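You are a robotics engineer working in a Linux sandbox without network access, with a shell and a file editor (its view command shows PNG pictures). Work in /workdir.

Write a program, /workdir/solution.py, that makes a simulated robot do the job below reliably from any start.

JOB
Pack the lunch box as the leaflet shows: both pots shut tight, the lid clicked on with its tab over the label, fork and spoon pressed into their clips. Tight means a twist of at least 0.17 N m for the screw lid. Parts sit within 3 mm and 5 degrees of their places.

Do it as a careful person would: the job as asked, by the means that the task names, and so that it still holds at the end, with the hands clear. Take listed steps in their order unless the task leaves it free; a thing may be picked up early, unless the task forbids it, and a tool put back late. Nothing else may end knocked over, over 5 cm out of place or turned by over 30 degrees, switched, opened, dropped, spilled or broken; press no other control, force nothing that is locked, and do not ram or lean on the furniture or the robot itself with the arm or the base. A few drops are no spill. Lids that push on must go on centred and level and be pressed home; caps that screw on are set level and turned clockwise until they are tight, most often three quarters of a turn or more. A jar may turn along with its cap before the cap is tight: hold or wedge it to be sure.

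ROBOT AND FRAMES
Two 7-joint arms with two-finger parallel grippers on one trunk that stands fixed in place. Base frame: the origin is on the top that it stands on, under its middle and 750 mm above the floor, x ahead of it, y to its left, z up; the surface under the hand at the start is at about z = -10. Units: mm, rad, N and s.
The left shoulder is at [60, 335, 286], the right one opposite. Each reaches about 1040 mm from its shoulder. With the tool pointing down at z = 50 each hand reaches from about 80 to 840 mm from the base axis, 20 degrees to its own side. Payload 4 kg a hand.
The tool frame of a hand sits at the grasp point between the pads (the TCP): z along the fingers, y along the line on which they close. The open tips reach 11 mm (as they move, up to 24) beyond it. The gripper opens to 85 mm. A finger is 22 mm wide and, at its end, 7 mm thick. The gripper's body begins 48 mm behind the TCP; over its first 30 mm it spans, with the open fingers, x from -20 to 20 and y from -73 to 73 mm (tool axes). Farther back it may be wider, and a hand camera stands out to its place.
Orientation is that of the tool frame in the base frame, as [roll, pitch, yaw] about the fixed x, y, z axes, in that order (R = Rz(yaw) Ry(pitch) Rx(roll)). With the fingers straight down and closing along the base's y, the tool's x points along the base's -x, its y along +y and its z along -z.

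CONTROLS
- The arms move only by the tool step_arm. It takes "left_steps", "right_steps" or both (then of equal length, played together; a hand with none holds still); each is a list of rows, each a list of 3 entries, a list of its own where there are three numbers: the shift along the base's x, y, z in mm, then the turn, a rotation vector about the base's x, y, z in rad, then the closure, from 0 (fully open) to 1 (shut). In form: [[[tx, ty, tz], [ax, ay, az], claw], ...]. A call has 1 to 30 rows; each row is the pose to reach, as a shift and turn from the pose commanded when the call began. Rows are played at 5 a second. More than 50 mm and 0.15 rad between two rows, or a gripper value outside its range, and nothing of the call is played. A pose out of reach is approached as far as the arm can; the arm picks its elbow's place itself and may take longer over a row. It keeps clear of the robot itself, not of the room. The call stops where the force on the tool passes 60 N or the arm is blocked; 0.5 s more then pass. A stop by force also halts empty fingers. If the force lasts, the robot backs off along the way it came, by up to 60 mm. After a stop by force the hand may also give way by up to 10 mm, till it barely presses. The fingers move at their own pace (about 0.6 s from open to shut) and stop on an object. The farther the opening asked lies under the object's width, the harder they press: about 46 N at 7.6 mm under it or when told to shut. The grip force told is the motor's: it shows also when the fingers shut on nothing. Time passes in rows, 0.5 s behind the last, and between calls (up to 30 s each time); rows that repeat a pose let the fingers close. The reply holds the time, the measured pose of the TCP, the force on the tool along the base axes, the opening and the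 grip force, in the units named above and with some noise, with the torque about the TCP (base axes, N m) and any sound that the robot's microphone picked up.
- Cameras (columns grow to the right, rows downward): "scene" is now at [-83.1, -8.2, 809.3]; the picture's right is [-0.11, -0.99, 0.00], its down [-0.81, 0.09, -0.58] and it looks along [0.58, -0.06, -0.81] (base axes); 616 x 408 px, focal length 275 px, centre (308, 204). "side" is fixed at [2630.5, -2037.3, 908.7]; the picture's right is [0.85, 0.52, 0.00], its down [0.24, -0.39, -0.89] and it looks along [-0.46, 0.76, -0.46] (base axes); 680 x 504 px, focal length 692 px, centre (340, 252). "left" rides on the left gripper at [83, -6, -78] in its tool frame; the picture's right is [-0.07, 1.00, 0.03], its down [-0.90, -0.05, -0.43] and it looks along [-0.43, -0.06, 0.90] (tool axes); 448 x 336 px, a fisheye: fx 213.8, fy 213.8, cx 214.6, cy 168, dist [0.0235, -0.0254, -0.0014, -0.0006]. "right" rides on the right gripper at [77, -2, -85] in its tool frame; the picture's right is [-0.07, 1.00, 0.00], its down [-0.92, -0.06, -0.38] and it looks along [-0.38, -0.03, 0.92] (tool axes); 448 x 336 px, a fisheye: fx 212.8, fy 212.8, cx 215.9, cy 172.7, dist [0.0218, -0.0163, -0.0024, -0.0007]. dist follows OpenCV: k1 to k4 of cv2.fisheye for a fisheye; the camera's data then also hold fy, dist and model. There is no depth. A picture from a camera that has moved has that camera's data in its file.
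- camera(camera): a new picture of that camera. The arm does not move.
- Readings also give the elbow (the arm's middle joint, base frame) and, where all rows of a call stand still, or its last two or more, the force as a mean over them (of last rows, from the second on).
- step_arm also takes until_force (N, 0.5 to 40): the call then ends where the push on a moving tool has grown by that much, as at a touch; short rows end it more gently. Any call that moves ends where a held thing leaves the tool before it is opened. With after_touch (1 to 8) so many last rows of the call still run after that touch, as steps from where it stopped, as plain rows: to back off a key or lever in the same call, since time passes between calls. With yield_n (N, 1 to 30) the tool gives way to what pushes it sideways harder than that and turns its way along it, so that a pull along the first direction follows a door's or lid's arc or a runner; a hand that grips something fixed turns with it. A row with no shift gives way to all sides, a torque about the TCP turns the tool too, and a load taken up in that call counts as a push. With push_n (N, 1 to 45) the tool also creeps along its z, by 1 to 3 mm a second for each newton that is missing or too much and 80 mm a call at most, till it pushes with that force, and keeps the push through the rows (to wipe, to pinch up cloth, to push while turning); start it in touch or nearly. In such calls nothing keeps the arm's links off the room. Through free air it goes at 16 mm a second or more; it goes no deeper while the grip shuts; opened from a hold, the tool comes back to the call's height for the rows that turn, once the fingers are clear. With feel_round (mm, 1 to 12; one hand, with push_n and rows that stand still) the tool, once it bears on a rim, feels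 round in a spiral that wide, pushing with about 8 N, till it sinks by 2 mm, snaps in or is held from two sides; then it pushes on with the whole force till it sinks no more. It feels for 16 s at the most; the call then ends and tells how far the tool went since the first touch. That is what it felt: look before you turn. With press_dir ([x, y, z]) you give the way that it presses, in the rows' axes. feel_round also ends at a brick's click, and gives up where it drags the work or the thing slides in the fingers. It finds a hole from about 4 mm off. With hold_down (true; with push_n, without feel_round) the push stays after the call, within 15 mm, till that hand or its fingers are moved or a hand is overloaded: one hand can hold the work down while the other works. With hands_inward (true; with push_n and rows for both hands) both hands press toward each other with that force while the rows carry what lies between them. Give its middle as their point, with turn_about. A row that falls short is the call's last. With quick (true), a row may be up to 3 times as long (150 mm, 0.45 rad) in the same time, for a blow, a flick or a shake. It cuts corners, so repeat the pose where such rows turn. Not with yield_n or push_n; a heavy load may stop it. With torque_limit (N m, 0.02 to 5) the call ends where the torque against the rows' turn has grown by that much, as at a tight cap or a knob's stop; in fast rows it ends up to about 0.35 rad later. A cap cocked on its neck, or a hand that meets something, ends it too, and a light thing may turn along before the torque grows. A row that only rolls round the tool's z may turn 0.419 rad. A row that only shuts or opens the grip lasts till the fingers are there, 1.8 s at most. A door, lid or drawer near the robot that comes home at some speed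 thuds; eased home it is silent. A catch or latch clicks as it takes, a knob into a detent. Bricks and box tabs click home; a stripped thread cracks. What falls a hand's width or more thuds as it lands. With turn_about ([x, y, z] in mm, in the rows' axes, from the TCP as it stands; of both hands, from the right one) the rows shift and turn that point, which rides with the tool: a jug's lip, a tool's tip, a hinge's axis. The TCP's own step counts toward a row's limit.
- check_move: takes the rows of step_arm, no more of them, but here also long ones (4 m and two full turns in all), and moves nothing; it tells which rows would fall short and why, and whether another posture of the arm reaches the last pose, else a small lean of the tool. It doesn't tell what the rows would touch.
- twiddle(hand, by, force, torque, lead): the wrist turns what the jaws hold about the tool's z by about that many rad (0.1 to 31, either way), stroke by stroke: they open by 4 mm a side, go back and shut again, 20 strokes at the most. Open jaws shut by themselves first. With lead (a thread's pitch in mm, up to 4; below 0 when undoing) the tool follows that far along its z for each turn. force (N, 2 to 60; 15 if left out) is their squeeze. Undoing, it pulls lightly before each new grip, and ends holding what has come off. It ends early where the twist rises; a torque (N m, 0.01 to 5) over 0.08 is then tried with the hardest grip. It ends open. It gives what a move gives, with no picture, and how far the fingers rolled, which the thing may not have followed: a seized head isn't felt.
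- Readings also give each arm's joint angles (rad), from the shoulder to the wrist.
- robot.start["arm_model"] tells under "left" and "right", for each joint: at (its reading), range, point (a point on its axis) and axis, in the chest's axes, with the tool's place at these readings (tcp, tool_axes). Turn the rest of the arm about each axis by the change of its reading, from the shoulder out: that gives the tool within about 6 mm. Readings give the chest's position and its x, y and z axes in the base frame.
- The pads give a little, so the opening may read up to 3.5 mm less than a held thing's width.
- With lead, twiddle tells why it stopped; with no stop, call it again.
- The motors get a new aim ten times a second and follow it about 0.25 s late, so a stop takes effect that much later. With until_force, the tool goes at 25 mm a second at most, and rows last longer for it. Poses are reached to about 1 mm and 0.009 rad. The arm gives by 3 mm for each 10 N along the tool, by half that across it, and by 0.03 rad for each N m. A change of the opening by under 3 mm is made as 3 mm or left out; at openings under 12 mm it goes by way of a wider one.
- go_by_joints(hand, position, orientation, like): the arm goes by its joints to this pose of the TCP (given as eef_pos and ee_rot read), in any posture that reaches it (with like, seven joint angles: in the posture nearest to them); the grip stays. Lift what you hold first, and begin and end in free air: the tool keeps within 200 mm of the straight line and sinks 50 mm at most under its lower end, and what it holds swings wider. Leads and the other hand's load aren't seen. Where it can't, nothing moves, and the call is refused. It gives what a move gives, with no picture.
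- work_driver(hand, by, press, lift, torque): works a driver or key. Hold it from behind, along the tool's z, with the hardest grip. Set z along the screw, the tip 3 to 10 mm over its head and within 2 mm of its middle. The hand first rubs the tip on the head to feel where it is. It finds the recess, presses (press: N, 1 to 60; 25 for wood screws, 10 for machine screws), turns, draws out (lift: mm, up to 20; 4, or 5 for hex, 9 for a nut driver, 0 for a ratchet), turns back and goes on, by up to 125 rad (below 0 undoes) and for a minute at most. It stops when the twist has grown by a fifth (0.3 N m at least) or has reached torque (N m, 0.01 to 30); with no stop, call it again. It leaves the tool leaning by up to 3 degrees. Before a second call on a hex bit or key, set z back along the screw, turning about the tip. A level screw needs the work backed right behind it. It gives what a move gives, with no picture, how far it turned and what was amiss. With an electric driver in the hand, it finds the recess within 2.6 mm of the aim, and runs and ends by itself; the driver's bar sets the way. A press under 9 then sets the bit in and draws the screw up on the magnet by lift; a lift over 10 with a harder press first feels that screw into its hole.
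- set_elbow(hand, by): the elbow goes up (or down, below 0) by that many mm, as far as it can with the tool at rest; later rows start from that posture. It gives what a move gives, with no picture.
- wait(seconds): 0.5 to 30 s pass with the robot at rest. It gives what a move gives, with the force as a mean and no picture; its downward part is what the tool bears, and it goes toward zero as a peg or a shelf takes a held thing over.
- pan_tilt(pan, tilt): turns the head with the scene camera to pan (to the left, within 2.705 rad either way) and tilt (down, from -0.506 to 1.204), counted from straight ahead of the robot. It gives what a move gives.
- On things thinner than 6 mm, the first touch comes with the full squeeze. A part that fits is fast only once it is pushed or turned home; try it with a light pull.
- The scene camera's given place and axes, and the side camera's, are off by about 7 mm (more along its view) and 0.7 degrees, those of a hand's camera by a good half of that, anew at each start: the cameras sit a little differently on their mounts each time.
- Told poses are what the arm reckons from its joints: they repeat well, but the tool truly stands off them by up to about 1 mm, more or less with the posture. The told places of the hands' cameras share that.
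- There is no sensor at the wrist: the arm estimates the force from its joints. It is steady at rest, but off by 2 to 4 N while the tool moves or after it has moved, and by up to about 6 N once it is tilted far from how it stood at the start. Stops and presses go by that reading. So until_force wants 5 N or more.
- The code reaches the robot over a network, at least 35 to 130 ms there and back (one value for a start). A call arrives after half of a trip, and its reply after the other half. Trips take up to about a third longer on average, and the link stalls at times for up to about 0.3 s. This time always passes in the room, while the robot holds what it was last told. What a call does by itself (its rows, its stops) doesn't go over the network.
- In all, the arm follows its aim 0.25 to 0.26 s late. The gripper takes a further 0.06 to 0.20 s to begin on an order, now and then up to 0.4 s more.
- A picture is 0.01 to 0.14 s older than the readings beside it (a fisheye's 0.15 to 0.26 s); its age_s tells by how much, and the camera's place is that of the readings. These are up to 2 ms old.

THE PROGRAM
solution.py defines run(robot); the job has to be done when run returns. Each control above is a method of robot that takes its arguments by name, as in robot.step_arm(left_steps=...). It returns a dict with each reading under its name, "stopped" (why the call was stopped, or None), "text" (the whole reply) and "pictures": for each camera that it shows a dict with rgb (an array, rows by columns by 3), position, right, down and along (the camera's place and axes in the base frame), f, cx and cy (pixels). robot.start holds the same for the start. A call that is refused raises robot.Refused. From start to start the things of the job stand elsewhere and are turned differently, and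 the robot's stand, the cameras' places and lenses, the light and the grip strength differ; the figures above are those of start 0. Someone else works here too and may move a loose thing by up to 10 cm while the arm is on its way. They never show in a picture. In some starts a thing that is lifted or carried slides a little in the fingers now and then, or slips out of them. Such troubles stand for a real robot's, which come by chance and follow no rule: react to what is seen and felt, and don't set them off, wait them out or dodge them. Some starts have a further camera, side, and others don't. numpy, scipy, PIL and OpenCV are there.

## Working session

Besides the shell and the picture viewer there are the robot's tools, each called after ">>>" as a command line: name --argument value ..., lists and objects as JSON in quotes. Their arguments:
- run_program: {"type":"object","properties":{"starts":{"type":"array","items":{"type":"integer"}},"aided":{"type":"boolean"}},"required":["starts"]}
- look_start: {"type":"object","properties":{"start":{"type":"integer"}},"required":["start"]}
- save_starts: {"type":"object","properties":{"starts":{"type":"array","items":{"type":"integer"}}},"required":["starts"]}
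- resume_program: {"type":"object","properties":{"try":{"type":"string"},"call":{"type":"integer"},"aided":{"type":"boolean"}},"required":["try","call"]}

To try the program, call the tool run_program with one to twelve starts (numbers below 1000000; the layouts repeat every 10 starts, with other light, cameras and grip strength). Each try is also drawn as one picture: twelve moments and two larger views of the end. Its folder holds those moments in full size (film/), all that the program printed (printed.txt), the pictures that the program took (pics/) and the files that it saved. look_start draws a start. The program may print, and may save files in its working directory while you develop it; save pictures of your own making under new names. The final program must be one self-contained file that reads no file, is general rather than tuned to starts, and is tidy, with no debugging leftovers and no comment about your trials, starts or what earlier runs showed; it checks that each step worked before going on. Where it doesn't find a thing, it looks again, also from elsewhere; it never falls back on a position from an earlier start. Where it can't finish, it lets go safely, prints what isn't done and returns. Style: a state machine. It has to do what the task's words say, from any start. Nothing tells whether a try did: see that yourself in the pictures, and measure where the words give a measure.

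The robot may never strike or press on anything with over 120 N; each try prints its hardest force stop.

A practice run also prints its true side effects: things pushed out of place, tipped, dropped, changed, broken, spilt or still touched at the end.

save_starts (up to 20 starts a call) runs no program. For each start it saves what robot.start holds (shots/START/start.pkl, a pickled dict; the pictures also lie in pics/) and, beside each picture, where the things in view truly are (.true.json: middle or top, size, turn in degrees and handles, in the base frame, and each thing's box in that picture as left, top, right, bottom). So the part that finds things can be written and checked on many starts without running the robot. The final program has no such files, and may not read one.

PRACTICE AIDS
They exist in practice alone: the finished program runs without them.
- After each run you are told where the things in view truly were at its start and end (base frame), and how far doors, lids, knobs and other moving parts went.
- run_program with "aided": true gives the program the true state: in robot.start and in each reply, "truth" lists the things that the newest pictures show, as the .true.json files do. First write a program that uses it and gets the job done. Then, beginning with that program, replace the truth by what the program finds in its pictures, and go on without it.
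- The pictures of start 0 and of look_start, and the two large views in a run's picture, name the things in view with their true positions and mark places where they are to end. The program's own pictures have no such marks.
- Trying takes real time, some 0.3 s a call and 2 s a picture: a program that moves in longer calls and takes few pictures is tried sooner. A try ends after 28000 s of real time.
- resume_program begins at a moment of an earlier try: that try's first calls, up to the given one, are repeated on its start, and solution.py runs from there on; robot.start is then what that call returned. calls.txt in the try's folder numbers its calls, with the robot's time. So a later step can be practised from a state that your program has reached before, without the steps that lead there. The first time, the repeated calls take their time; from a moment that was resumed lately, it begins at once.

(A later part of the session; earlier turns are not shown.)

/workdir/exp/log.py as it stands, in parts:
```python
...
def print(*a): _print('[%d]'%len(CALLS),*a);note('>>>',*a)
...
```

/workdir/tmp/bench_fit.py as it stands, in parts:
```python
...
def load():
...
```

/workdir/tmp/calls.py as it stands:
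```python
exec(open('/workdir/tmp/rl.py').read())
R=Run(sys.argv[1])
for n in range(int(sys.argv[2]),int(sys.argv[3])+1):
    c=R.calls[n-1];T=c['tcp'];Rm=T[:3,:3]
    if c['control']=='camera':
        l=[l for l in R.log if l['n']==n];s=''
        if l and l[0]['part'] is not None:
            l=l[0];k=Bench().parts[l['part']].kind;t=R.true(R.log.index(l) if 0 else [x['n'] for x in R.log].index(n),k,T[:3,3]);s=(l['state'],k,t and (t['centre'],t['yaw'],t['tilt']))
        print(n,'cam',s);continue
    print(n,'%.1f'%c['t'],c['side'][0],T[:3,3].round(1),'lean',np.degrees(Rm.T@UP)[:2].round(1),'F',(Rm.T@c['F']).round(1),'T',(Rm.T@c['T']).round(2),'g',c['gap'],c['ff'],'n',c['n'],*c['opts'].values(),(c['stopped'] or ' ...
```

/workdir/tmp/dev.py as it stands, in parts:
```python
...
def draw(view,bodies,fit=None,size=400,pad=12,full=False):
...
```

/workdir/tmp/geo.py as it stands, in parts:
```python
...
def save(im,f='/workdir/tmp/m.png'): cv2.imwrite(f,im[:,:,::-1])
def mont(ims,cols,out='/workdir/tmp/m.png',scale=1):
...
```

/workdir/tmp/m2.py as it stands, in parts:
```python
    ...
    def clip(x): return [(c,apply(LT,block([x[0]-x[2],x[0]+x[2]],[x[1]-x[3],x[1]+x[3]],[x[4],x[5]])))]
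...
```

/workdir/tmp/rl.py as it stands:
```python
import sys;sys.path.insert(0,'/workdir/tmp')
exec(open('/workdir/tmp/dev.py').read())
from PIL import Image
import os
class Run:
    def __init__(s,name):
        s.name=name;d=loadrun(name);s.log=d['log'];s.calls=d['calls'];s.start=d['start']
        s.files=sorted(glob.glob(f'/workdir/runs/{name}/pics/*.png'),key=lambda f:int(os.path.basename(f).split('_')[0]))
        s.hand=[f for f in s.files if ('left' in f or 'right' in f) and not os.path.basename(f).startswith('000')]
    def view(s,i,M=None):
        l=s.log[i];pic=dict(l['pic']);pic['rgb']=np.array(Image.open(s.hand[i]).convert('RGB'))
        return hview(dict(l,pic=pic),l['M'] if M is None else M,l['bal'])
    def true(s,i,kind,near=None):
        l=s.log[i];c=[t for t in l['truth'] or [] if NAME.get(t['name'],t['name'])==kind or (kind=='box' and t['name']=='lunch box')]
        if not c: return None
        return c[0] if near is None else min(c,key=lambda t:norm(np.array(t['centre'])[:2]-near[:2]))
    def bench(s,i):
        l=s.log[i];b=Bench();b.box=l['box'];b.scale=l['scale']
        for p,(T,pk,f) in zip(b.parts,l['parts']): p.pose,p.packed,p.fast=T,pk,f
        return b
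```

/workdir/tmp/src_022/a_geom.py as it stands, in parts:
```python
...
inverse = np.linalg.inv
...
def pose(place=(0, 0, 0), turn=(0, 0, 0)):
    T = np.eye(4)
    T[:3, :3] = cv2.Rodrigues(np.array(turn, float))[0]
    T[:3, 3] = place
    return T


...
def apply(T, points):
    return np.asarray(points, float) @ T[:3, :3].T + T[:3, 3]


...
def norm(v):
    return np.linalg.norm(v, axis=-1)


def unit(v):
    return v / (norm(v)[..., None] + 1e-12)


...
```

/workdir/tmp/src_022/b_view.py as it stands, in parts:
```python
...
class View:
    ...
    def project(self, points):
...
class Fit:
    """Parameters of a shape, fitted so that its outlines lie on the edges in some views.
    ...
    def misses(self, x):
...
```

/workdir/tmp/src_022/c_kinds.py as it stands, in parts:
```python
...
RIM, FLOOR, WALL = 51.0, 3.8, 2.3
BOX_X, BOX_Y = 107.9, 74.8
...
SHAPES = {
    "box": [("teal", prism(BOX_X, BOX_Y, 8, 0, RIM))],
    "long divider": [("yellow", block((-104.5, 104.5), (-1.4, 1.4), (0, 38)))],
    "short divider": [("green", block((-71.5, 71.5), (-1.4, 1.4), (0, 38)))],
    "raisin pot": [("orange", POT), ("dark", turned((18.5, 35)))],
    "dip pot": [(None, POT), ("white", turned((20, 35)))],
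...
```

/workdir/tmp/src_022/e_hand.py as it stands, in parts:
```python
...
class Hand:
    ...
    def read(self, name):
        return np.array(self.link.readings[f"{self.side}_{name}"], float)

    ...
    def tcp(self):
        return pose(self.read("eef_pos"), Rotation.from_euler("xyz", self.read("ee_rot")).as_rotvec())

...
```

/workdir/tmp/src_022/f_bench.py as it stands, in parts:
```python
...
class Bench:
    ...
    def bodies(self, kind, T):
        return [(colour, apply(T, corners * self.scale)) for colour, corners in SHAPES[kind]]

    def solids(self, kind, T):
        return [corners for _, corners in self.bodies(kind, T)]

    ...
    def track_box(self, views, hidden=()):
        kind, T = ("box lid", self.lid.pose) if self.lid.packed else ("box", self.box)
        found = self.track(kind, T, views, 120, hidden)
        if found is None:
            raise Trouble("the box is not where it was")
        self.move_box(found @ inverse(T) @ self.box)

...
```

```bash
cd /workdir && ls runs | tail -20; cat tmp/u2.py; cat tmp/dev.py; for r in $(ls runs | grep ^022); do python3 tmp/u2.py $r 2>&1 | tail -3; done
```

```text
019_start0
019_start1
019_start2
019_start4
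019_start5
019_start7
019_start8
019_start9
020_start0
020_start3
020_start7
021_start21
022_start21
022_start22
022_start23
022_start24
022_start25
022_start26
022_start27
022_start28
exec(open('/workdir/tmp/rl.py').read())
for name in sys.argv[1:]:
    R=Run(name);L=R.log;print(name)
    for i in range(1,len(L)-1):
        if L[i]['state']=='check' and L[i+1]['state']!='check':
            b=R.bench(i+1);D=[t['centre'] for t in L[i]['truth'] if 'divider' in t['name'] and norm(np.array(t['centre'])[:2]-b.box[:2,3])<50]
            if len(D)<3: continue
            tb=level(np.r_[np.mean(D,0)[:2],b.box[2,3]],yaw_of(b.box))
            s='%d %s box %s'%(i,L[i]['side'][0],apply(inverse(b.box),tb[:3,3])[:2].round(1))
            for p in b.parts:
                if p.packed and 'divider' not in p.kind and 'lid' not in p.kind:
                    t=R.true(i,p.kind,p.pose[:3,3])
                    if t: s+=' %s%s/%s'%(p.kind[:3],(apply(inverse(tb),t['centre'])-(p.place if p.base is None else p.base.place)*b.scale)[:2].round(1),(-b.box[:3,:3].T@b.error(p)[:3])[:2].round(1))
            print(s.replace('  ',' ').replace('[ ','['))
import glob as _g
for _f in sorted(_g.glob('/workdir/src/[a-y]_*.py')): exec(compile(open(_f).read(),_f,'exec'))
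import pickle, json, glob, sys, time
from geo import mont, save
np.set_printoptions(precision=2,suppress=True,linewidth=200)
def draw(view,bodies,fit=None,size=400,pad=12,full=False):
    pts=[]
    for c,b in bodies:
        i,j,t=view.outline(b);pts.append(view.project(b[i]*(1-t)+b[j]*t))
    A=np.vstack(pts) if pts else np.zeros((1,2));H,W=view.clear.shape
    lo=np.clip(A.min(0)-pad,0,[W-20,H-20]).astype(int);hi=np.clip(A.max(0)+pad,lo+20,[W,H]).astype(int)
    if full: lo=np.array([0,0]);hi=np.array([W,H])
    k=size/max(hi-lo)
    im=cv2.resize(np.uint8(np.clip(view.rgb*(0.6+0.4*view.clear[...,None]),0,1)*255)[lo[1]:hi[1],lo[0]:hi[0]],None,fx=k,fy=k,interpolation=cv2.INTER_CUBIC)
    f=lambda p:tuple(int(a) for a in np.round((p-lo+.5)*k-.5))
    if fit:
        for pr in fit.pairs:
            if pr[0] is view:
                for e in pr[5]: cv2.circle(im,f(e),1,(0,0,0),-1)
    for p in A: cv2.circle(im,f(p),1 if size>300 else 0,(255,0,255),-1)
    return im
def flat(view,T,w,h,res,img=None):
    a=(np.arange(int(w/res))+.5)*res-w/2;b=h/2-(np.arange(int(h/res))+.5)*res
    P=T[:3,3]+a[None,:,None]*T[:3,0]+b[:,None,None]*T[:3,1]
    uv=np.float32(view.project(P))
    return np.uint8(np.clip(cv2.remap(view.rgb,uv[...,0],uv[...,1],cv2.INTER_CUBIC),0,1)*255)
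def grid(im,w,h,res,step=10):
    for a in range(-int(w/2//step)*step,int(w/2)+1,step):
        for b in range(-int(h/2//step)*step,int(h/2)+1,step):
            cv2.circle(im,(int((a+w/2)/res),int((h/2-b)/res)),2 if a==0 or b==0 else 1,(255,0,0),-1)
    return im
RUNS=['005_start10','004_start11','004_start12','005_start3','005_start4','005_start15','005_start6','005_start7','005_start8','005_start9']
def loadrun(r): return pickle.load(open(f'/workdir/runs/{r}/log.pkl','rb'))
def grey(V):
    g=np.mean([v.rgb[v.cover(v.fingers,-6)*v.lit>.5].mean(0) for v in V],0);return g.mean()/g
def hview(l,M,gain=1.0):
    v=View(l['pic'],M,gain);v.tcp=l['tcp'];v.gap=l['gap'];v.squeeze=l.get('ff',5)
    v.fingers=[apply(l['tcp'],b) for b in gripper(l['gap'])];v.clear=v.lit*(1-v.cover(v.fingers,2));return v
NAME={'mini quiche':'quiche','lunch box lid':'box lid','lunch fork':'fork','lunch spoon':'spoon'}
def truepose(t,sc):
    k=NAME.get(t['name'],t['name'])
    T=level(t['centre'],np.radians(t['yaw']))
    V=np.vstack([c for _,c in SHAPES[k]]);mid=(V.min(0)+V.max(0))/2
    if k=='box lid': mid[1]=-4.3
    return k,T@pose(-mid*sc)
165 r box [0.4 -0.1] rai[-0.4 -0.3]/[-0. -0.6] dip[1.1 -0.4]/[1.1 0.7] bak[0.8 1.6]/[1.6 0.8] bak[-1.1 0.2]/[-0.8 0.5] qui[1.8 -0.4]/[-0.4 -0.8] qui[-1.7 -0.6]/[0.3 -1.2] ice[0.2 1.1]/[-0.1 0.2] cle[1.3 -1.3]/[1.7 -1.2] for[-2. -44.5]/[0. 0.1]
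168 r box [0.5 -0.1] rai[-0.4 -0.1]/[-0. -0.6] dip[1.2 -0.3]/[1.1 0.7] bak[0.7 1.6]/[1.6 0.8] bak[-1.  0.2]/[-0.8 0.5] qui[1.8 -0.4]/[-0.4 -0.8] qui[-1.6 -0.6]/[0.3 -1.2] ice[0.1 1. ]/[-0.1 0.2] cle[1.4 -1.4]/[1.7 -1.2] for[-2.1 -44.5]/[0.6 0.2]
175 r box [0.5 0. ] rai[0.1 -1.4]/[-0. -0.6] dip[1.3 -0.1]/[1.1 0.7] bak[1.2 0.5]/[1.6 0.8] bak[-0.9 0.5]/[-0.8 0.5] qui[2. -0.1]/[-0.4 -0.8] qui[-0.7 -0.9]/[0.3 -1.2] ice[-0.2 0.5]/[-0.1 0.2] cle[1.5 -1. ]/[1.7 -1.2] for[-1.8 -44.2]/[0.7 0.2] spo[-2.6 43.8]/[-0.7 0.1]
143 r box [0.2 -0.6] rai[-0.1 1. ]/[-0.4 0.3] dip[0.3 0.4]/[-0.4 0.9] bak[-0.2 0.8]/[-0.5 1.2] bak[0.3 1.2]/[0.1 0.6] qui[-0.2 0.8]/[0. -1.3] qui[0.2 0.2]/[-0.1 0.8] ice[0.8 0.5]/[0.2 0.8] cle[0.3 1. ]/[-0.6 1. ] for[-0.9 -45.1]/[0.5 -0.2]
146 r box [0. -0.7] rai[-0.1 1. ]/[-0.4 0.3] dip[0.3 0.4]/[-0.4 0.9] bak[-0.2 0.8]/[-0.5 1.2] bak[0.3 1.2]/[0.1 0.6] qui[-0.2 0.8]/[0. -1.3] qui[0.2 0.2]/[-0.1 0.8] ice[0.8 0.5]/[0.2 0.8] cle[0.3 1. ]/[-0.6 1. ] for[-0.9 -44.1]/[0.7 0.4]
153 r box [-0.3 -0.8] rai[0. 0.8]/[-0.4 0.3] dip[0.2 0.2]/[-0.4 0.9] bak[-0.  0.8]/[-0.5 1.2] bak[0.2 1.2]/[0.1 0.6] qui[-0.  0.8]/[0. -1.3] qui[0.2 1.2]/[-0.1 0.8] ice[0.9 0.7]/[0.2 0.8] cle[0.2 1.2]/[-0.6 1. ] for[-0.7 -44.1]/[0.3 -0.1] spo[-1.3 44.3]/[-0.3 0.1]
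174 r box [0.6 -0.3] rai[0.2 -0.6]/[-0.1 -0.9] dip[0.3 0.6]/[-0.5 1.2] bak[-0.  0.4]/[-0.2 0.9] bak[-0.9 1.6]/[-0.1 1.1] qui[0.9 -0.6]/[0.5 -1.4] qui[-0.9 0.6]/[-0.3 -0.3] ice[-0.3 0.4]/[-0.  0.4] cle[-2.2 -0.4]/[-2.1 -0.8] for[-2.2 -46. ]/[0.5 -0.3]
177 r box [0.5 -0.4] rai[0.2 -0.6]/[-0.1 -0.9] dip[0.3 0.6]/[-0.5 1.2] bak[-0.  0.4]/[-0.2 0.9] bak[-0.9 1.6]/[-0.1 1.1] qui[1. -0.6]/[0.5 -1.4] qui[-1.  0.6]/[-0.3 -0.3] ice[-0.3 0.4]/[-0.  0.4] cle[-2.2 -0.4]/[-2.1 -0.8] for[-1.2 -46. ]/[0.4 0.1]
184 r box [0.3 -0.2] rai[0.1 -0.5]/[-0.1 -0.9] dip[0.3 0.7]/[-0.5 1.2] bak[-0.1 0.4]/[-0.2 0.9] bak[-0.9 1.6]/[-0.1 1.1] qui[0.9 -0.6]/[0.5 -1.4] qui[-0.9 0.6]/[-0.3 -0.3] ice[-0.3 0.3]/[-0.  0.4] cle[-2.2 -0.5]/[-2.1 -0.8] for[-1.3 -46. ]/[0.4 0. ] spo[-1.7 46.1]/[-0.1 0. ]
152 r box [-0.4 0.2] rai[-0.7 1.4]/[-0.9 0.5] dip[-0.1 0.9]/[-0.5 1.1] bak[0.3 1. ]/[0.2 1.2] bak[0.7 -0.5]/[-0.1 -0.5] qui[0.2 0. ]/[0.3 -1. ] qui[0.7 -0.5]/[0.2 0.7] ice[0.2 -0.2]/[0.8 -0.1] cle[-1.3 -1.4]/[-1.4 -1.5] for[-1.1 -45.1]/[0.1 -0.4]
155 r box [-0.4 0.2] rai[-0.6 1.3]/[-0.9 0.5] dip[-0.2 0.7]/[-0.5 1.1] bak[0.4 1. ]/[0.2 1.2] bak[0.7 -0.5]/[-0.1 -0.5] qui[0.3 0. ]/[0.3 -1. ] qui[0.7 -0.5]/[0.2 0.7] ice[0.3 -0.1]/[0.8 -0.1] cle[-1.4 -1.3]/[-1.4 -1.5] for[-2. -44.9]/[0.4 0.3]
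162 r box [-0.2 0. ] rai[-0.7 1.4]/[-0.9 0.5] dip[-0.1 0.9]/[-0.5 1.1] bak[0.3 1. ]/[0.2 1.2] bak[0.7 -0.5]/[-0.1 -0.5] qui[0.3 1. ]/[0.3 -1. ] qui[0.7 -0.5]/[0.2 0.7] ice[0.2 -0.2]/[0.8 -0.1] cle[-1.3 -1.4]/[-1.4 -1.5] for[-1.9 -43.9]/[0.4 0.2] spo[-2.1 44.2]/[-0.5 -0.5]
171 r box [-0.5 0.2] rai[0.5 -0.6]/[0.4 -0.6] dip[1.2 0.1]/[0.6 0.4] bak[-0.  1.1]/[-0.3 1.1] bak[0.5 0.8]/[0.7 0.3] qui[0.9 0. ]/[1.4 -1.2] qui[-0.4 0.9]/[-1.4 1.4] ice[0.2 0.8]/[0.2 1. ] cle[-0.2 0.6]/[-0.6 1.1] for[-0.9 -45.1]/[1. -0.4]
174 r box [-0.4 0.4] rai[0.5 -0.6]/[0.4 -0.6] dip[1.1 -0.9]/[0.6 0.4] bak[-0.  1.1]/[-0.3 1.1] bak[0.6 0.8]/[0.7 0.3] qui[0.9 0. ]/[1.4 -1.2] qui[-0.4 0.9]/[-1.4 1.4] ice[0.2 0.7]/[0.2 1. ] cle[-0.2 0.5]/[-0.6 1.1] for[-1.9 -45. ]/[0.6 0.3]
181 r box [-1.1 0. ] rai[-0.2 -0.3]/[0.4 -0.6] dip[-0.1 -0.6]/[0.6 0.4] bak[0.2 0.8]/[-0.3 1.1] bak[0.3 0.5]/[0.7 0.3] qui[0.2 0.8]/[1.4 -1.2] qui[-0.7 0.6]/[-1.4 1.4] ice[-0.6 1. ]/[0.2 1. ] cle[-1.5 0.8]/[-0.6 1.1] for[-1.6 -44.4]/[1. 0.2] spo[-2.1 44.1]/[-0.2 -1.1]
149 r box [0.3 -0.2] rai[1.4 0.2]/[0.6 -0.8] dip[0.1 1.6]/[-0.6 1. ] bak[0.3 1.4]/[0.3 0.5] bak[0.7 1.6]/[0.1 1. ] qui[1.1 0.8]/[-0.4 -0.2] qui[1.5 1. ]/[1.1 -0.1] ice[0. 2.]/[-0.2 1. ] cle[0.8 -0.6]/[0. -1.] for[-2. -43.2]/[0.1 -0.4]
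152 r box [0.2 -0.4] rai[1.4 0.1]/[0.6 -0.8] dip[0.1 1.5]/[-0.6 1. ] bak[0.4 1.4]/[0.3 0.5] bak[0.6 1.6]/[0.1 1. ] qui[1.2 0.8]/[-0.4 -0.2] qui[1.4 1. ]/[1.1 -0.1] ice[0.1 2.1]/[-0.2 1. ] cle[0.8 -0.5]/[0. -1.] for[-2. -43.2]/[0.3 0.3]
159 r box [0.5 -0.4] rai[1.4 0.2]/[0.6 -0.8] dip[1. 1.]/[-0.6 1. ] bak[0.3 1.4]/[0.3 0.5] bak[0.7 1.6]/[0.1 1. ] qui[1.1 0.8]/[-0.4 -0.2] qui[1.5 1. ]/[1.1 -0.1] ice[0.8 1.4]/[-0.2 1. ] cle[0.8 -0.6]/[0. -1.] for[-2. -43.2]/[0.5 0.2] spo[-2.4 44. ]/[-0.8 -0.7]
157 r box [0.7 -0.3] rai[0.3 -0.9]/[0.4 -0.3] dip[-0.4 1. ]/[-0.3 1.3] bak[-0.2 0.3]/[0.9 1. ] bak[-0.1 0.1]/[-0.6 -0.7] qui[-0.2 0.3]/[-1.1 -1. ] qui[0.9 -0. ]/[1.7 1.4] ice[0.1 0.4]/[0.8 0.2] cle[-2.7 0.4]/[-2.2 1.4] for[-2. -45.4]/[0.5 -0.2]
160 r box [0.6 -0.5] rai[0.3 -0.8]/[0.4 -0.3] dip[0.7 0.9]/[-0.3 1.3] bak[-0.2 0.3]/[0.9 1. ] bak[-0.1 0.1]/[-0.6 -0.7] qui[-0.2 0.3]/[-1.1 -1. ] qui[0.9 -0. ]/[1.7 1.4] ice[0.1 0.4]/[0.8 0.2] cle[-2.7 0.4]/[-2.2 1.4] for[-2. -45.4]/[0.5 0. ]
167 r box [0.4 -0.7] rai[0.2 -0.5]/[0.4 -0.3] dip[0.1 0.3]/[-0.3 1.3] bak[-0.3 1. ]/[0.9 1. ] bak[-0.6 -0.2]/[-0.6 -0.7] qui[-0.3 1. ]/[-1.1 -1. ] qui[0.4 -0.3]/[1.7 1.4] ice[-0.  0.4]/[0.8 0.2] cle[-2.2 1.3]/[-2.2 1.4] for[-2. -44.7]/[0.4 0. ] spo[-1.9 45.7]/[-0.4 0.5]
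159 r box [-0.1 -0.7] rai[0.7 -0. ]/[0. -1.4] dip[0.2 1.7]/[-0.4 1.5] bak[-0.1 0.2]/[0.1 -0.5] bak[-0.9 -0.1]/[-1.1 -0.4] qui[-0.9 1.3]/[-1.8 0.5] qui[-0.9 -0.1]/[0.3 0.8] ice[-0.7 1.4]/[-0.8 0.4] cle[-0.6 1. ]/[-0.6 1.1] for[-1. -44.3]/[0.6 -0.4]
162 r box [-0.2 -0.9] rai[0.7 -0. ]/[0. -1.4] dip[0.2 1.7]/[-0.4 1.5] bak[-0.1 0.2]/[0.1 -0.5] bak[-0.9 -0.1]/[-1.1 -0.4] qui[-1.  1.3]/[-1.8 0.5] qui[-0.9 -0.1]/[0.3 0.8] ice[-0.7 1.4]/[-0.8 0.4] cle[-0.5 1. ]/[-0.6 1.1] for[-1.1 -44.3]/[0.5 0.1]
169 r box [-0.1 -0.6] rai[0.6 -0.8]/[0. -1.4] dip[0. 1.]/[-0.4 1.5] bak[-0.  0.5]/[0.1 -0.5] bak[-0.9 0.3]/[-1.1 -0.4] qui[-1.  0.7]/[-1.8 0.5] qui[-1. -0.7]/[0.3 0.8] ice[-0.8 0.8]/[-0.8 0.4] cle[0.3 0.3]/[-0.6 1.1] for[-1.1 -44.9]/[0.6 -0. ] spo[-1.9 45. ]/[-0.1 -0.2]
```

View /workdir/start0/pics/000_scene.png

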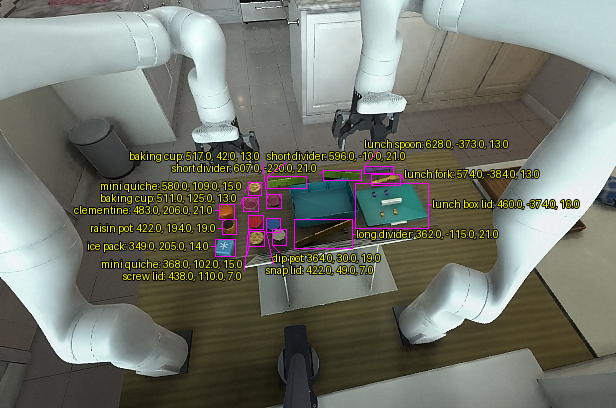

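```bash
cd /workdir && for s in 21 23 24 27; do echo == $s; grep -A6 "== LOCATE clem" runs/022_start$s/trace.txt | grep -v "== \|^--" | cut -c1-230; done; python3 - <<'E'
import json,glob
for f in sorted(glob.glob('/workdir/shots/10[0-3]/pics/*scene.true.json')):
    d=json.load(open(f)); d=d if isinstance(d,list) else d.get('things',d)
    print([ (t) for t in d if 'clem' in t['name']], [t['size'] for t in d if 'long' in t['name']])
E
```

```text
== 21
 808 1154.8 locate left m 100 true-est [-0.6 -0.2 -0.1] yaw 0.0 tilt 0 gap 85.2 0.0 w 0.9
 819 1165.3 grasp left m 72 true-est [-0.6 -0.2 -1.1] yaw 0.0 tilt 0 gap 48.8 2.0 w 0.9
 822 1170.5    in hand 0.99 [-2.1  0.3  2.3  0.   1.   0. ] 1.01 [-3.   0.5  3.4  0.   0.6 -0. ] true-est [-0.9  0.7 -0.8] yaw 0.0 tilt 0 gap 48.8
 823 1172.0 carry left m 98 101 98
 831 1180.8 seat -> RELEASE d [0.13 0.62 1.04] push -0.5 w -0.9 yaw 135
 840 1193.6 check left m 97 87 91 65 67 86 85 95 91 sho[ 0.1 -4. ]-0.0 sho[ 0.2 -4.1]0.0 dip[-1.1 -0.7] bak[-1.6 -0.8] qui[-0.3  1.2] cle[-1.7  1.2] true-est [ 0.6 -0.1  0.3] yaw 0.0 tilt 0
== 23
 837 1272.8 locate left m 100 true-est [-0.6 -1.  -0.9] yaw 0.0 tilt 0 gap 85.0 0.1 w -0.1
 847 1282.7 grasp left m 72 true-est [-1.3  0.2 -0.9] yaw 0.0 tilt 0 gap 50.7 1.8 w -0.1
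 850 1287.9    in hand 0.99 [-1.9  0.5  1.9  0.   0.5  0. ] 1.00 [-2.1 -0.3  2.1  0.  -0.2  0. ] true-est [-0.8 -0.3 -1.3] yaw 0.0 tilt 0 gap 50.7
 851 1289.4 carry left m 98 100 83
 857 1296.9 seat -> RELEASE d [-0.43  0.03  0.8 ] push 1.4 w 1.5 yaw -45
 866 1310.4 check left m 98 93 94 71 72 87 83 92 94 sho[-0.  -2.5]0.1 dip[ 1.  -1.1] bak[ 0.1 -1.2] qui[-0.8  1.3] cle[ 3.7 -1.1] true-est [ 0.7 -0.4  0.9] yaw 0.0 tilt 0
 870 1315.7 locate left m 95 true-est [-0.4 -1.  -0.9] yaw 0.0 tilt 0 gap 85.0 0.0 w -0.0
 880 1325.2 grasp left m 87 true-est [ 0.3 -0.3 -0.9] yaw 0.0 tilt 0 gap 50.7 2.0 w -0.0
 883 1330.6    in hand 0.81 [-1.  -0.3  2.2  0.   0.5  0. ] 1.00 [-0.8 -0.3  1.9  0.   0.8  0. ] true-est [ 1.  -0.7 -1.1] yaw 0.0 tilt 0 gap 50.7
 884 1332.1 carry left m 81 100 82
 890 1339.7 seat -> RELEASE d [ 0.52 -0.37  0.1 ] push -0.8 w 1.5 yaw -45
 899 1353.0 check left m 98 85 95 74 73 94 81 93 92 sho[-0.  -2.5]0.1 dip[ 0.5 -1.2] qui[-0.5  1.4] cle[2.1 0.8] true-est [0.6 0.1 0.9] yaw 0.0 tilt 0
== 24
 701 1033.3 locate right m 99 true-est [-0.8 -0.3 -0.6] yaw 0.0 tilt 0 gap 85.3 0.0 w -0.1
 709 1041.6 grasp right m 69 true-est [-0.9  1.1 -0.6] yaw 0.0 tilt 0 gap 48.9 2.1 w -0.1
 712 1045.6    in hand 0.99 [-2.1 -0.   2.4  0.   0.4  0. ] 1.00 [-2.2 -0.2  2.3  0.   1.2  0. ] true-est [-1.2 -0.3 -1.4] yaw 0.0 tilt 0 gap 48.9
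 713 1047.0 carry right m 98 100 83
 720 1055.2 seat -> RELEASE d [-0.05 -0.19  1.13] push 0.7 w 0.2 yaw -45
 729 1068.8 check right m 92 89 91 74 77 98 97 95 98 dip[ 0.6 -1.1] cle[ 2.3 -0.5] true-est [-0.2 -0.3  0.7] yaw 0.0 tilt 0
 733 1074.1 locate right m 99 true-est [-0.2  0.3 -0.7] yaw 0.0 tilt 0 gap 85.3 0.0 w -1.4
 742 1083.0 grasp right m 80 true-est [ 0.6 -0.3 -0.7] yaw 0.0 tilt 0 gap 48.9 2.3 w -1.4
 746 1091.0    in hand 0.85 [-1.2  0.   1.6  0.   0.2 -0. ] 0.95 [-1.2  0.1  2.7  0.   0.7  0. ] true-est [-0.  -0.2  0.2] yaw 0.0 tilt 1 gap 48.9
 747 1092.5 carry right m 84 94 94
 755 1101.6 seat -> RELEASE d [ 0.1  -0.91  0.6 ] push -0.6 w 1.8 yaw 45
 764 1115.1 check right m 92 88 90 76 70 98 97 96 98 bak[-0.2 -1.2] cle[1.4 1.5] true-est [-0.4  0.4  0.7] yaw 0.0 tilt 0
== 27
 639  974.3 locate right m 97 true-est [ 0.4  0.9 -1.6] yaw 0.0 tilt 0 gap 85.1 0.1 w 0.0
 650  985.5 grasp right m 67 true-est [ 0.4  0.9 -1.6] yaw 0.0 tilt 0 gap 50.0 3.1 w 0.0
 653  990.3    in hand 0.95 [-1.3 -0.2  2.7  0.  -0.6  0. ] 0.97 [-1.2 -0.3  2.7  0.  -0.6 -0. ] true-est [ 0.6 -0.2 -0.6] yaw 0.0 tilt 0 gap 50.0
 654  991.8 carry right m 94 97 88
 660  999.4 seat -> RELEASE d [-0.28  0.11  0.76] push 0.3 w 0.1 yaw -45
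 669 1012.9 check right m 91 84 66 59 60 51 51 82 82 97 87 sho[ 0.3 -3.7]-0.1 dip[ 1.  -1.2] bak[-1. -1.] qui[1.8 1. ] qui[-1.1 -1.5] cle[ 3.2 -1.2] true-est [ 0.9 -1.5  0.6] yaw 0.0 tilt 0
 673 1020.7 locate right m 91 true-est [ 1.5  0.2 -0.6] yaw 0.0 tilt 0 gap 85.1 0.1 w 0.1
 681 1028.8 grasp right m 59 true-est [ 0.1  0.1 -1.6] yaw 0.0 tilt 0 gap 50.0 2.0 w 0.1
 684 1034.0    in hand 0.62 [ 0.3 -0.4  0.1  0.  -0.5  0. ] 0.97 [-1.5 -0.1  2.9  0.  -0.2 -0. ] true-est [-1.   0.5 -1.4] yaw 0.0 tilt 1 gap 50.0
 685 1035.5 carry right m 62 97 90
 693 1044.4 seat -> RELEASE d [0.2 0.3 1.3] push -0.3 w 1.7 yaw 45
 702 1057.7 check right m 91 86 67 62 54 54 76 76 95 86 sho[ 0.3 -3.7]-0.1 dip[ 0.5 -1.2] bak[-0.7 -1.3] qui[1.2 1.4] qui[-1.  -1.2] cle[2.6 0.2] true-est [ 0.7 -1.3  0.6] yaw 0.0 tilt 0
 706 1065.2 locate right m 83 true-est [ 1.2  0.5 -0.6] yaw 0.0 tilt 0 gap 85.1 0.0 w 0.1
 715 1075.2    ! stopped in row 3 (right hand): the held thing left the tool; the commanded pose is now the measured one 
 716 1075.2 grasp right m 58 true-est [ 0.4  1.1 -1.6] yaw 0.0 tilt 0 gap 50.0 2.4 w 0.1
 719 1078.4    in hand 0.44 [ 4.5 -0.8 -3.5  0.   0.5  0. ] 0.99 [-1.3 -0.6  2.3  0.  -0.5  0. ] true-est [ 0.3 -0.1 -0.5] yaw 0.0 tilt 0 gap 50.0
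 720 1079.9 carry right m 43 98 87
 728 1089.0 seat -> RELEASE d [0.27 0.69 0.8 ] push 1.0 w 0.1 yaw -45
[{'name': 'clementine', 'centre': [483.0, 206.0, 21.0], 'size': [49.0, 49.0, 39.0], 'yaw': 29.0, 'tilt': 0, 'foot_top_z': [2.0, 41.0], 'box': [238, 195, 252, 208]}] [[209.0, 3.0, 38.0]]
[{'name': 'clementine', 'centre': [245.0, -6.0, 26.0], 'size': [50.0, 50.0, 39.0], 'yaw': 142.0, 'tilt': 0, 'foot_top_z': [7.0, 46.0], 'box': [299, 234, 317, 253]}] [[212.0, 3.0, 38.0]]
[{'name': 'clementine', 'centre': [458.0, 246.0, 23.0], 'size': [50.0, 50.0, 39.0], 'yaw': -159.0, 'tilt': 0, 'foot_top_z': [3.0, 42.0], 'box': [198, 203, 214, 219]}] [[212.0, 3.0, 38.0]]
[{'name': 'clementine', 'centre': [349.0, 278.0, 23.0], 'size': [52.0, 52.0, 41.0], 'yaw': 179.0, 'tilt': 0, 'foot_top_z': [3.0, 43.0], 'box': [161, 263, 183, 283]}] [[220.0, 3.0, 40.0]]
```

```bash
cd /workdir && python3 tmp/calls.py 022_start23 848 862; cat tmp/show.py; python3 - <<'E'
exec(open('/workdir/tmp/rl.py').read())
for name in ['022_start21','022_start22','022_start23','022_start24','022_start25','022_start26','022_start27','022_start28']:
    R=Run(name)
    for i,l in enumerate(R.log):
        if l['part']==12 and l['state'] in('carry','check') :
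            t=R.true(i,'clementine')
            if t is None: continue
            b=R.bench(i)
            if l['state']=='carry':
                print(name,l['n'],'in hand true',apply(inverse(l['tcp']),t['centre']).round(1),'held',l['held'][:3,3].round(1),'tilt',t['tilt'],end=' ')
                c=[c for c in R.calls[l['n']:l['n']+12]];k=int(np.argmin([x['tcp'][2,3] for x in c]))
                print('tcp low',(apply(inverse(b.box),c[k]['tcp'][:3,3])-b.parts[12].place*b.scale).round(1),end=' ')
            elif R.log[i-1]['state']!='check': print('after',(apply(inverse(b.box),t['centre'])-b.parts[12].place*b.scale).round(1),t['tilt'])
E
```

```text
848 1285.0 l [348.9 276.6 103.6] lean [-0.   0.1] F [-0.9  1.3 -0.5] T [0.02 0.28 0.02] g 50.7 2.2 n 6  
849 1287.9 l [428.9  13.3 113.9] lean [-0.1 -0.2] F [-0.3 -1.1  0.1] T [-0.29 -0.04 -0.06] g 50.7 2.3 n 11  
850 cam ('carry', 'clementine', ([428.0, 13.0, 97.0], -122.0, 0))
851 1289.4 l [430.1  12.  104. ] lean [0.2 0.2] F [-1.3 -0.6  0.7] T [-0.21  0.1  -0.14] g 50.7 2.0 n 2  
852 1290.1 l [429.2  11.5 100.3] lean [0.2 0.2] F [-1.5 -0.7 -0.5] T [-0.27  0.08 -0.1 ] g 50.7 2.0 n 1  
853 1293.3 l [429.7  11.8  49.9] lean [-0.5  0.2] F [-1.6  0.6 -0.2] T [ 0.06  0.24 -0.02] g 50.7 2.1 n 13 6  
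854 1294.0 l [429.5  11.6  49.8] lean [-0.1 -0.2] F [-1.6  0.7  0.2] T [-0.05  0.06 -0.07] g 50.7 1.9 n 1  
855 1294.8 l [429.4  11.6  50.3] lean [0.3 0.2] F [-0.9  1.   0.9] T [ 0.25  0.01 -0.09] g 50.7 2.0 n 1  
856 1295.6 l [429.3  11.6  50.1] lean [0.3 0.2] F [-1.   1.1  0.7] T [ 0.19 -0.02 -0.02] g 50.7 2.1 n 1  
857 1296.9 l [429.   11.6  45.1] lean [-0.4  0.2] F [-0.2  1.1 -0.7] T [ 0.18 -0.01 -0.26] g 50.7 2.1 n 4 6  
858 1297.7 l [429.1  11.5  45.2] lean [-0.4  0.2] F [-0.2  0.9 -0.7] T [ 0.18 -0.02 -0.26] g 50.7 1.9 n 1  
859 1299.0 l [429.1  11.5  45.2] lean [-0.4  0.2] F [-0.1  0.9 -1.4] T [ 0.19 -0.   -0.27] g 55.0 0.1 n 3  
860 1300.8 l [429.3  11.3  70.2] lean [-0.4  0.2] F [-0.1 -0.4 -0.4] T [-0.08 -0.06 -0.11] g 55.0 0.1 n 6  
861 1302.3 l [429.4  11.  114.6] lean [-0.4  0.2] F [-0.2 -0.4 -0.7] T [ 0.01  0.01 -0.07] g 55.0 0.1 n 5  
862 1304.3 l [468.8 -61.2 119.9] lean [ 0.2 -0. ] F [-0.5 -0.1  0.1] T [-0.05  0.01 -0.17] g 85.0 0.1 n 7  
exec(open('/workdir/tmp/rl.py').read())
ims=[]
for a in sys.argv[1:]:
    name,ns=a.split(':');R=Run(name)
    for n in ns.split(','):
        i=max(j for j,l in enumerate(R.log) if l['n']<=int(n));ims.append(draw(R.view(i),[],full=True,size=448))
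mont(ims,3)
022_start21 822 in hand true [-1.3  0.5 17.6] held [-0.5  0.  37.6] tilt 0 tcp low [ 1.1 -1.1 38.7] after [ 1.5 -0.2 19.6] 0
022_start22 648 in hand true [ 0.4 -0.6 15.9] held [ 0.2  0.  37.1] tilt 0 tcp low [ 0.2  0.9 38.4] after [ 0.5 -0.1 20.9] 0
022_start23 850 in hand true [-0.8 -0.4 16.9] held [ 0.1  0.  38.2] tilt 0 tcp low [-2.2  0.4 39. ] after [-0.6  0.5 20.9] 0
022_start23 883 in hand true [ 1.3 -0.7 19.5] held [ 0.4  0.  40.6] tilt 0 tcp low [-5.   0.3 40.7] after [ 0.4 -0.8 20.9] 0
022_start24 712 in hand true [-1.1 -0.3 17.2] held [ 0.1  0.  37.9] tilt 0 tcp low [-1.6 -0.2 39. ] after [-1.   0.5 20. ] 0
022_start24 746 in hand true [-0.9 -0.1 21.1] held [-0.9  0.  40.2] tilt 1 tcp low [-2.6 -0.2 40.8] after [-0.4 -0.  20. ] 0
022_start25 725 in hand true [-1.4 -1.  17.5] held [-0.1  0.  38. ] tilt 0 tcp low [ 0.4  0.3 38.3] after [-0.7  0.6 19.9] 0
022_start26 698 in hand true [-1.4  0.3 18.5] held [-0.1  0.  37.8] tilt 0 tcp low [ 0.4 -0.6 38.5] after [ 1.2 -0.4 19.4] 0
022_start27 653 in hand true [ 0.7 -0.3 16.6] held [ 0.1  0.  36.8] tilt 0 tcp low [-3.1  0.6 37.4] after [-0.6 -0.6 20.3] 0
022_start27 684 in hand true [-0.6  0.6 20. ] held [ 0.4  0.  41.1] tilt 1 tcp low [-3.3 -0.8 42.4] after [-0.  -1.1 20.3] 0
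022_start27 719 in hand true [ 0.4 -0.  16.5] held [ 0.   0.  36.7] tilt 0 tcp low [-3.7  0.  37.5] after [ 0.6 -0.7 20.3] 0
022_start28 749 in hand true [-0.4  0.6 16. ] held [ 0.1  0.  37.6] tilt 1 tcp low [-0.   0.2 38.1] after [ 0.2  1.3 20.3] 0
```

```bash
cd /workdir && cat > tmp/w1.py <<'E'
exec(open('/workdir/tmp/rl.py').read())
ims=[]
_f=Fit.__init__;FS=[]
def f(self,*a,**k): _f(self,*a,**k);FS.append(self)
Fit.__init__=f
for a in sys.argv[1:]:
    name,ns=a.split(':');R=Run(name)
    for n in ns.split(','):
        i=max(j for j,l in enumerate(R.log) if l['n']<=int(n));l=R.log[i];b=R.bench(i);v=R.view(i);b0=b.box
        b.track_box([v],b.solids(b.parts[l['part']].kind,v.tcp@l['held']))
        print(name,n,FS[-1].merit,FS[-1].x*(1,1,1,57,57,57))
        ims.append(draw(v,b.bodies('box',b.box),FS[-1],full=True,size=600))
mont(ims,2)
E
python3 tmp/w1.py 022_start23:850,883 022_start27:653,719
```

```text
022_start23 850 0.8315789473684211 [-2.2  -0.24  0.    0.    0.    0.1 ]
022_start23 883 0.8297872340425532 [-4.03 -0.14  0.    0.    0.    0.54]
022_start27 653 0.8835978835978836 [-2.99  0.78  0.    0.    0.   -0.1 ]
022_start27 719 0.8789473684210526 [-4.37  0.37  0.    0.    0.   -0.02]
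```

View /workdir/tmp/m.png

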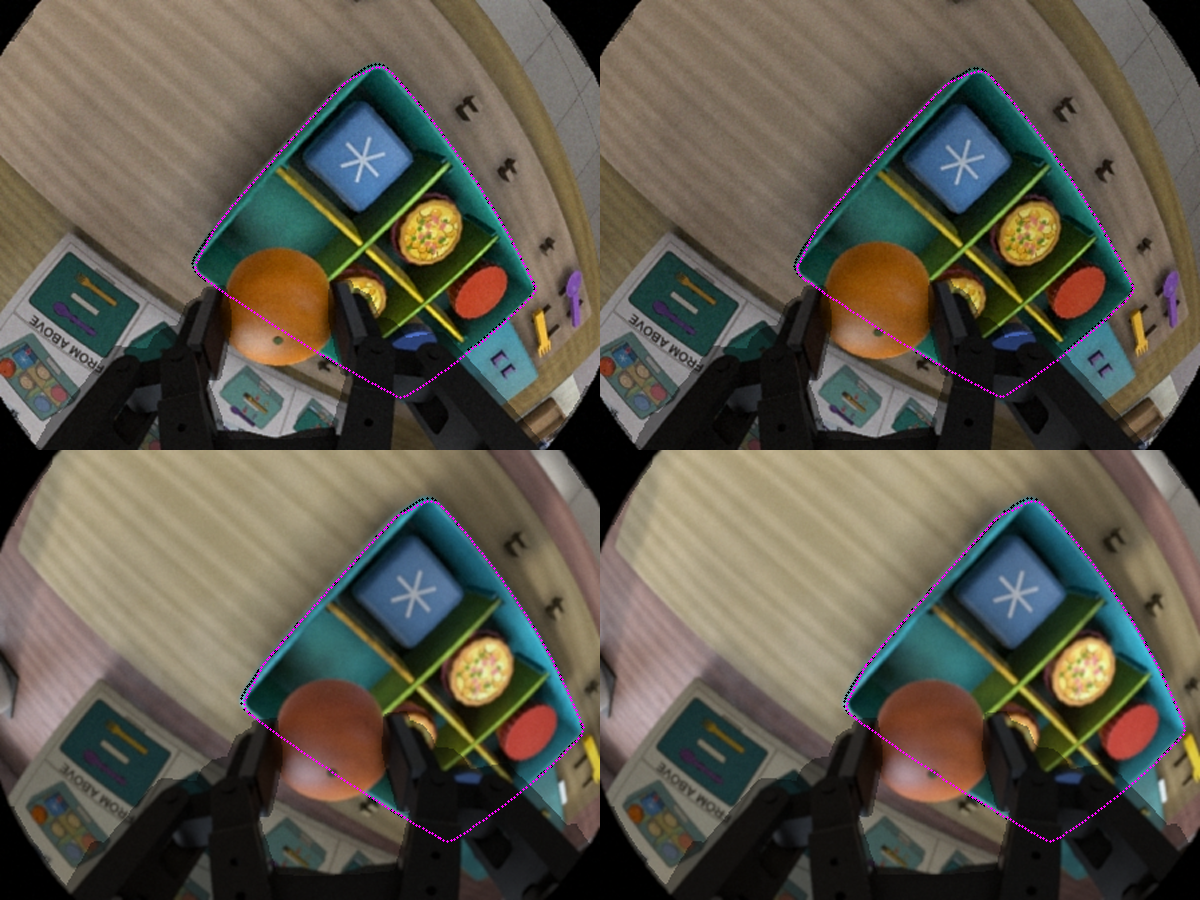

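```bash
cd /workdir && cat > tmp/w2.py <<'E'
exec(open('/workdir/tmp/rl.py').read())
ims=[]
for a in sys.argv[1:]:
    name,ns=a.split(':');R=Run(name)
    for n in ns.split(','):
        i=max(j for j,l in enumerate(R.log) if l['n']<=int(n));l=R.log[i];b=R.bench(i);v=R.view(i)
        print(apply(inverse(b.box),v.eye))
        P=v.project(apply(b.box,np.array([[BOX_X,y,z] for y in np.linspace(-60,60,7) for z in (0,RIM)])*b.scale))
        c=P.mean(0);lo=(c-50).astype(int);k=6
        im=cv2.resize(np.uint8(np.clip(v.rgb,0,1)*255)[lo[1]:lo[1]+100,lo[0]:lo[0]+100],None,fx=k,fy=k,interpolation=cv2.INTER_CUBIC)
        for j,p in enumerate(P): cv2.circle(im,tuple(int(a) for a in np.round((p-lo+.5)*k-.5)),2,(255,0,255) if j%2 else (255,0,0),-1)
        ims.append(im)
mont(ims,2)
E
python3 tmp/w2.py 022_start23:850 022_start27:653
```

```text
[128.09 -24.2  197.43]
[125.74 -16.74 193.65]
```

View /workdir/tmp/m.png

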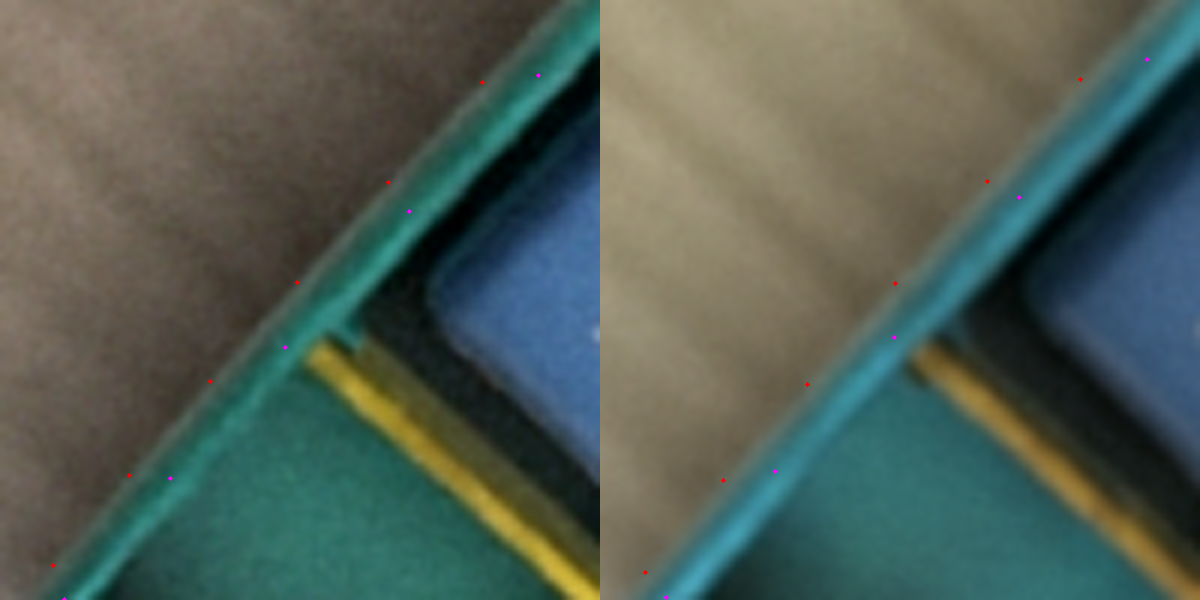

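```bash
cd /workdir && cat > tmp/w3.py <<'E'
exec(open('/workdir/tmp/rl.py').read())
# residual of each wall's outline against grazing angle, box pose taken from the checks
rows=[]
for name in sys.argv[1:]:
    R=Run(name);L=R.log
    for i,l in enumerate(L):
        if l['state'] in('carry','nudge','snap','screw','locate') and l['box'] is not None and not l['parts'][13][1] and l['parts'][0][1]:
            j=max(k for k in range(i) if L[k]['state']=='check');b=R.bench(j+1)
            if L[j]['side']!=l['side']: continue
            v=R.view(i)
            if norm((v.eye-b.box[:3,3])[:2])>230: continue
            hid=b.solids(b.parts[l['part']].kind,v.tcp@l['held']) if l['held'] is not None else []
            F=Fit(lambda x,view:b.bodies('box',b.box@pose(x)),np.zeros(3),(1e-4,)*3,[v],(6,),lambda v:hid)
            if not F.merit: continue
            _,n,a,c,t,edges,normals=F.pairs[0];C=SHAPES['box'][0][1]*b.scale;P=C[a]*(1-t)+C[c]*t;m=F.misses(F.x)
            e=apply(inverse(b.box),v.eye)
            for ax,half in((0,BOX_X),(1,BOX_Y)):
                for s in(1,-1):
                    k=abs(P[:,ax]-s*half*b.scale)<.01
                    if k.sum()>15: rows.append((np.degrees(np.arctan2(s*e[ax]-half*b.scale,e[2]-25)),np.median(m[k]),np.std(m[k])))
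rows=np.array(rows);np.save('/workdir/tmp/w3.npy',rows)
for lo,hi in zip([-70,-50,-30,-10,0,2,4,6,8,10,12,15,20,30],[-50,-30,-10,0,2,4,6,8,10,12,15,20,30,60]):
    k=(rows[:,0]>=lo)&(rows[:,0]<hi)
    if k.any(): print(lo,hi,k.sum(),'miss %.2f +- %.2f'%(np.median(rows[k,1]),np.std(rows[k,1])),'in %.2f'%np.median(rows[k,2]))
E
time python3 tmp/w3.py $(ls runs | grep ^022)
```

```text
-70 -50 28 miss -0.13 +- 0.87 in 0.27
-50 -30 187 miss 0.10 +- 0.62 in 0.24
-30 -10 260 miss 0.21 +- 0.51 in 0.19
-10 0 65 miss -0.10 +- 0.41 in 0.20
0 2 5 miss 0.37 +- 0.63 in 0.21
2 4 5 miss 1.06 +- 0.57 in 0.60
4 6 10 miss 2.02 +- 1.06 in 0.77
6 8 19 miss 1.35 +- 1.14 in 0.81
8 10 10 miss 0.89 +- 0.87 in 2.15
10 12 3 miss 2.29 +- 1.16 in 0.87
12 15 8 miss 1.59 +- 1.03 in 1.01
15 20 8 miss 1.27 +- 0.88 in 0.83
20 30 12 miss 1.85 +- 0.70 in 0.27
30 60 6 miss 2.36 +- 0.39 in 0.27
real	0m7.614s
user	0m7.295s
sys	0m0.549s
```

```bash
cd /workdir && cat > tmp/w2.py <<'E'
exec(open('/workdir/tmp/rl.py').read())
ims=[]
for name in sys.argv[1:]:
    R=Run(name)
    c=[]
    for i,l in enumerate(R.log):
        if l['state']=='grasp' and not l['parts'][13][1]:
            e=apply(inverse(l['box']),l['pic']['position']);d=np.array(l['pic']['along'])@unit(l['box'][:3,3]-l['pic']['position'])
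            c.append((d-norm(e)/500,i)) if max(abs(e[0])-110,abs(e[1])-76)>70 else 0
    i=max(c)[1];l=R.log[i];b=R.bench(i);v=R.view(i)
    print(apply(inverse(b.box),v.eye))
    ims.append(draw(v,b.bodies('box',b.box),size=600))
mont(ims,2)
E
python3 tmp/w2.py 022_start23 022_start27 022_start21 022_start24
```

```text
[  18.42 -147.35  131.04]
[   8.74 -158.4   127.38]
[ 232.54 -104.9   106.7 ]
[  -4.18 -166.7   126.76]
```

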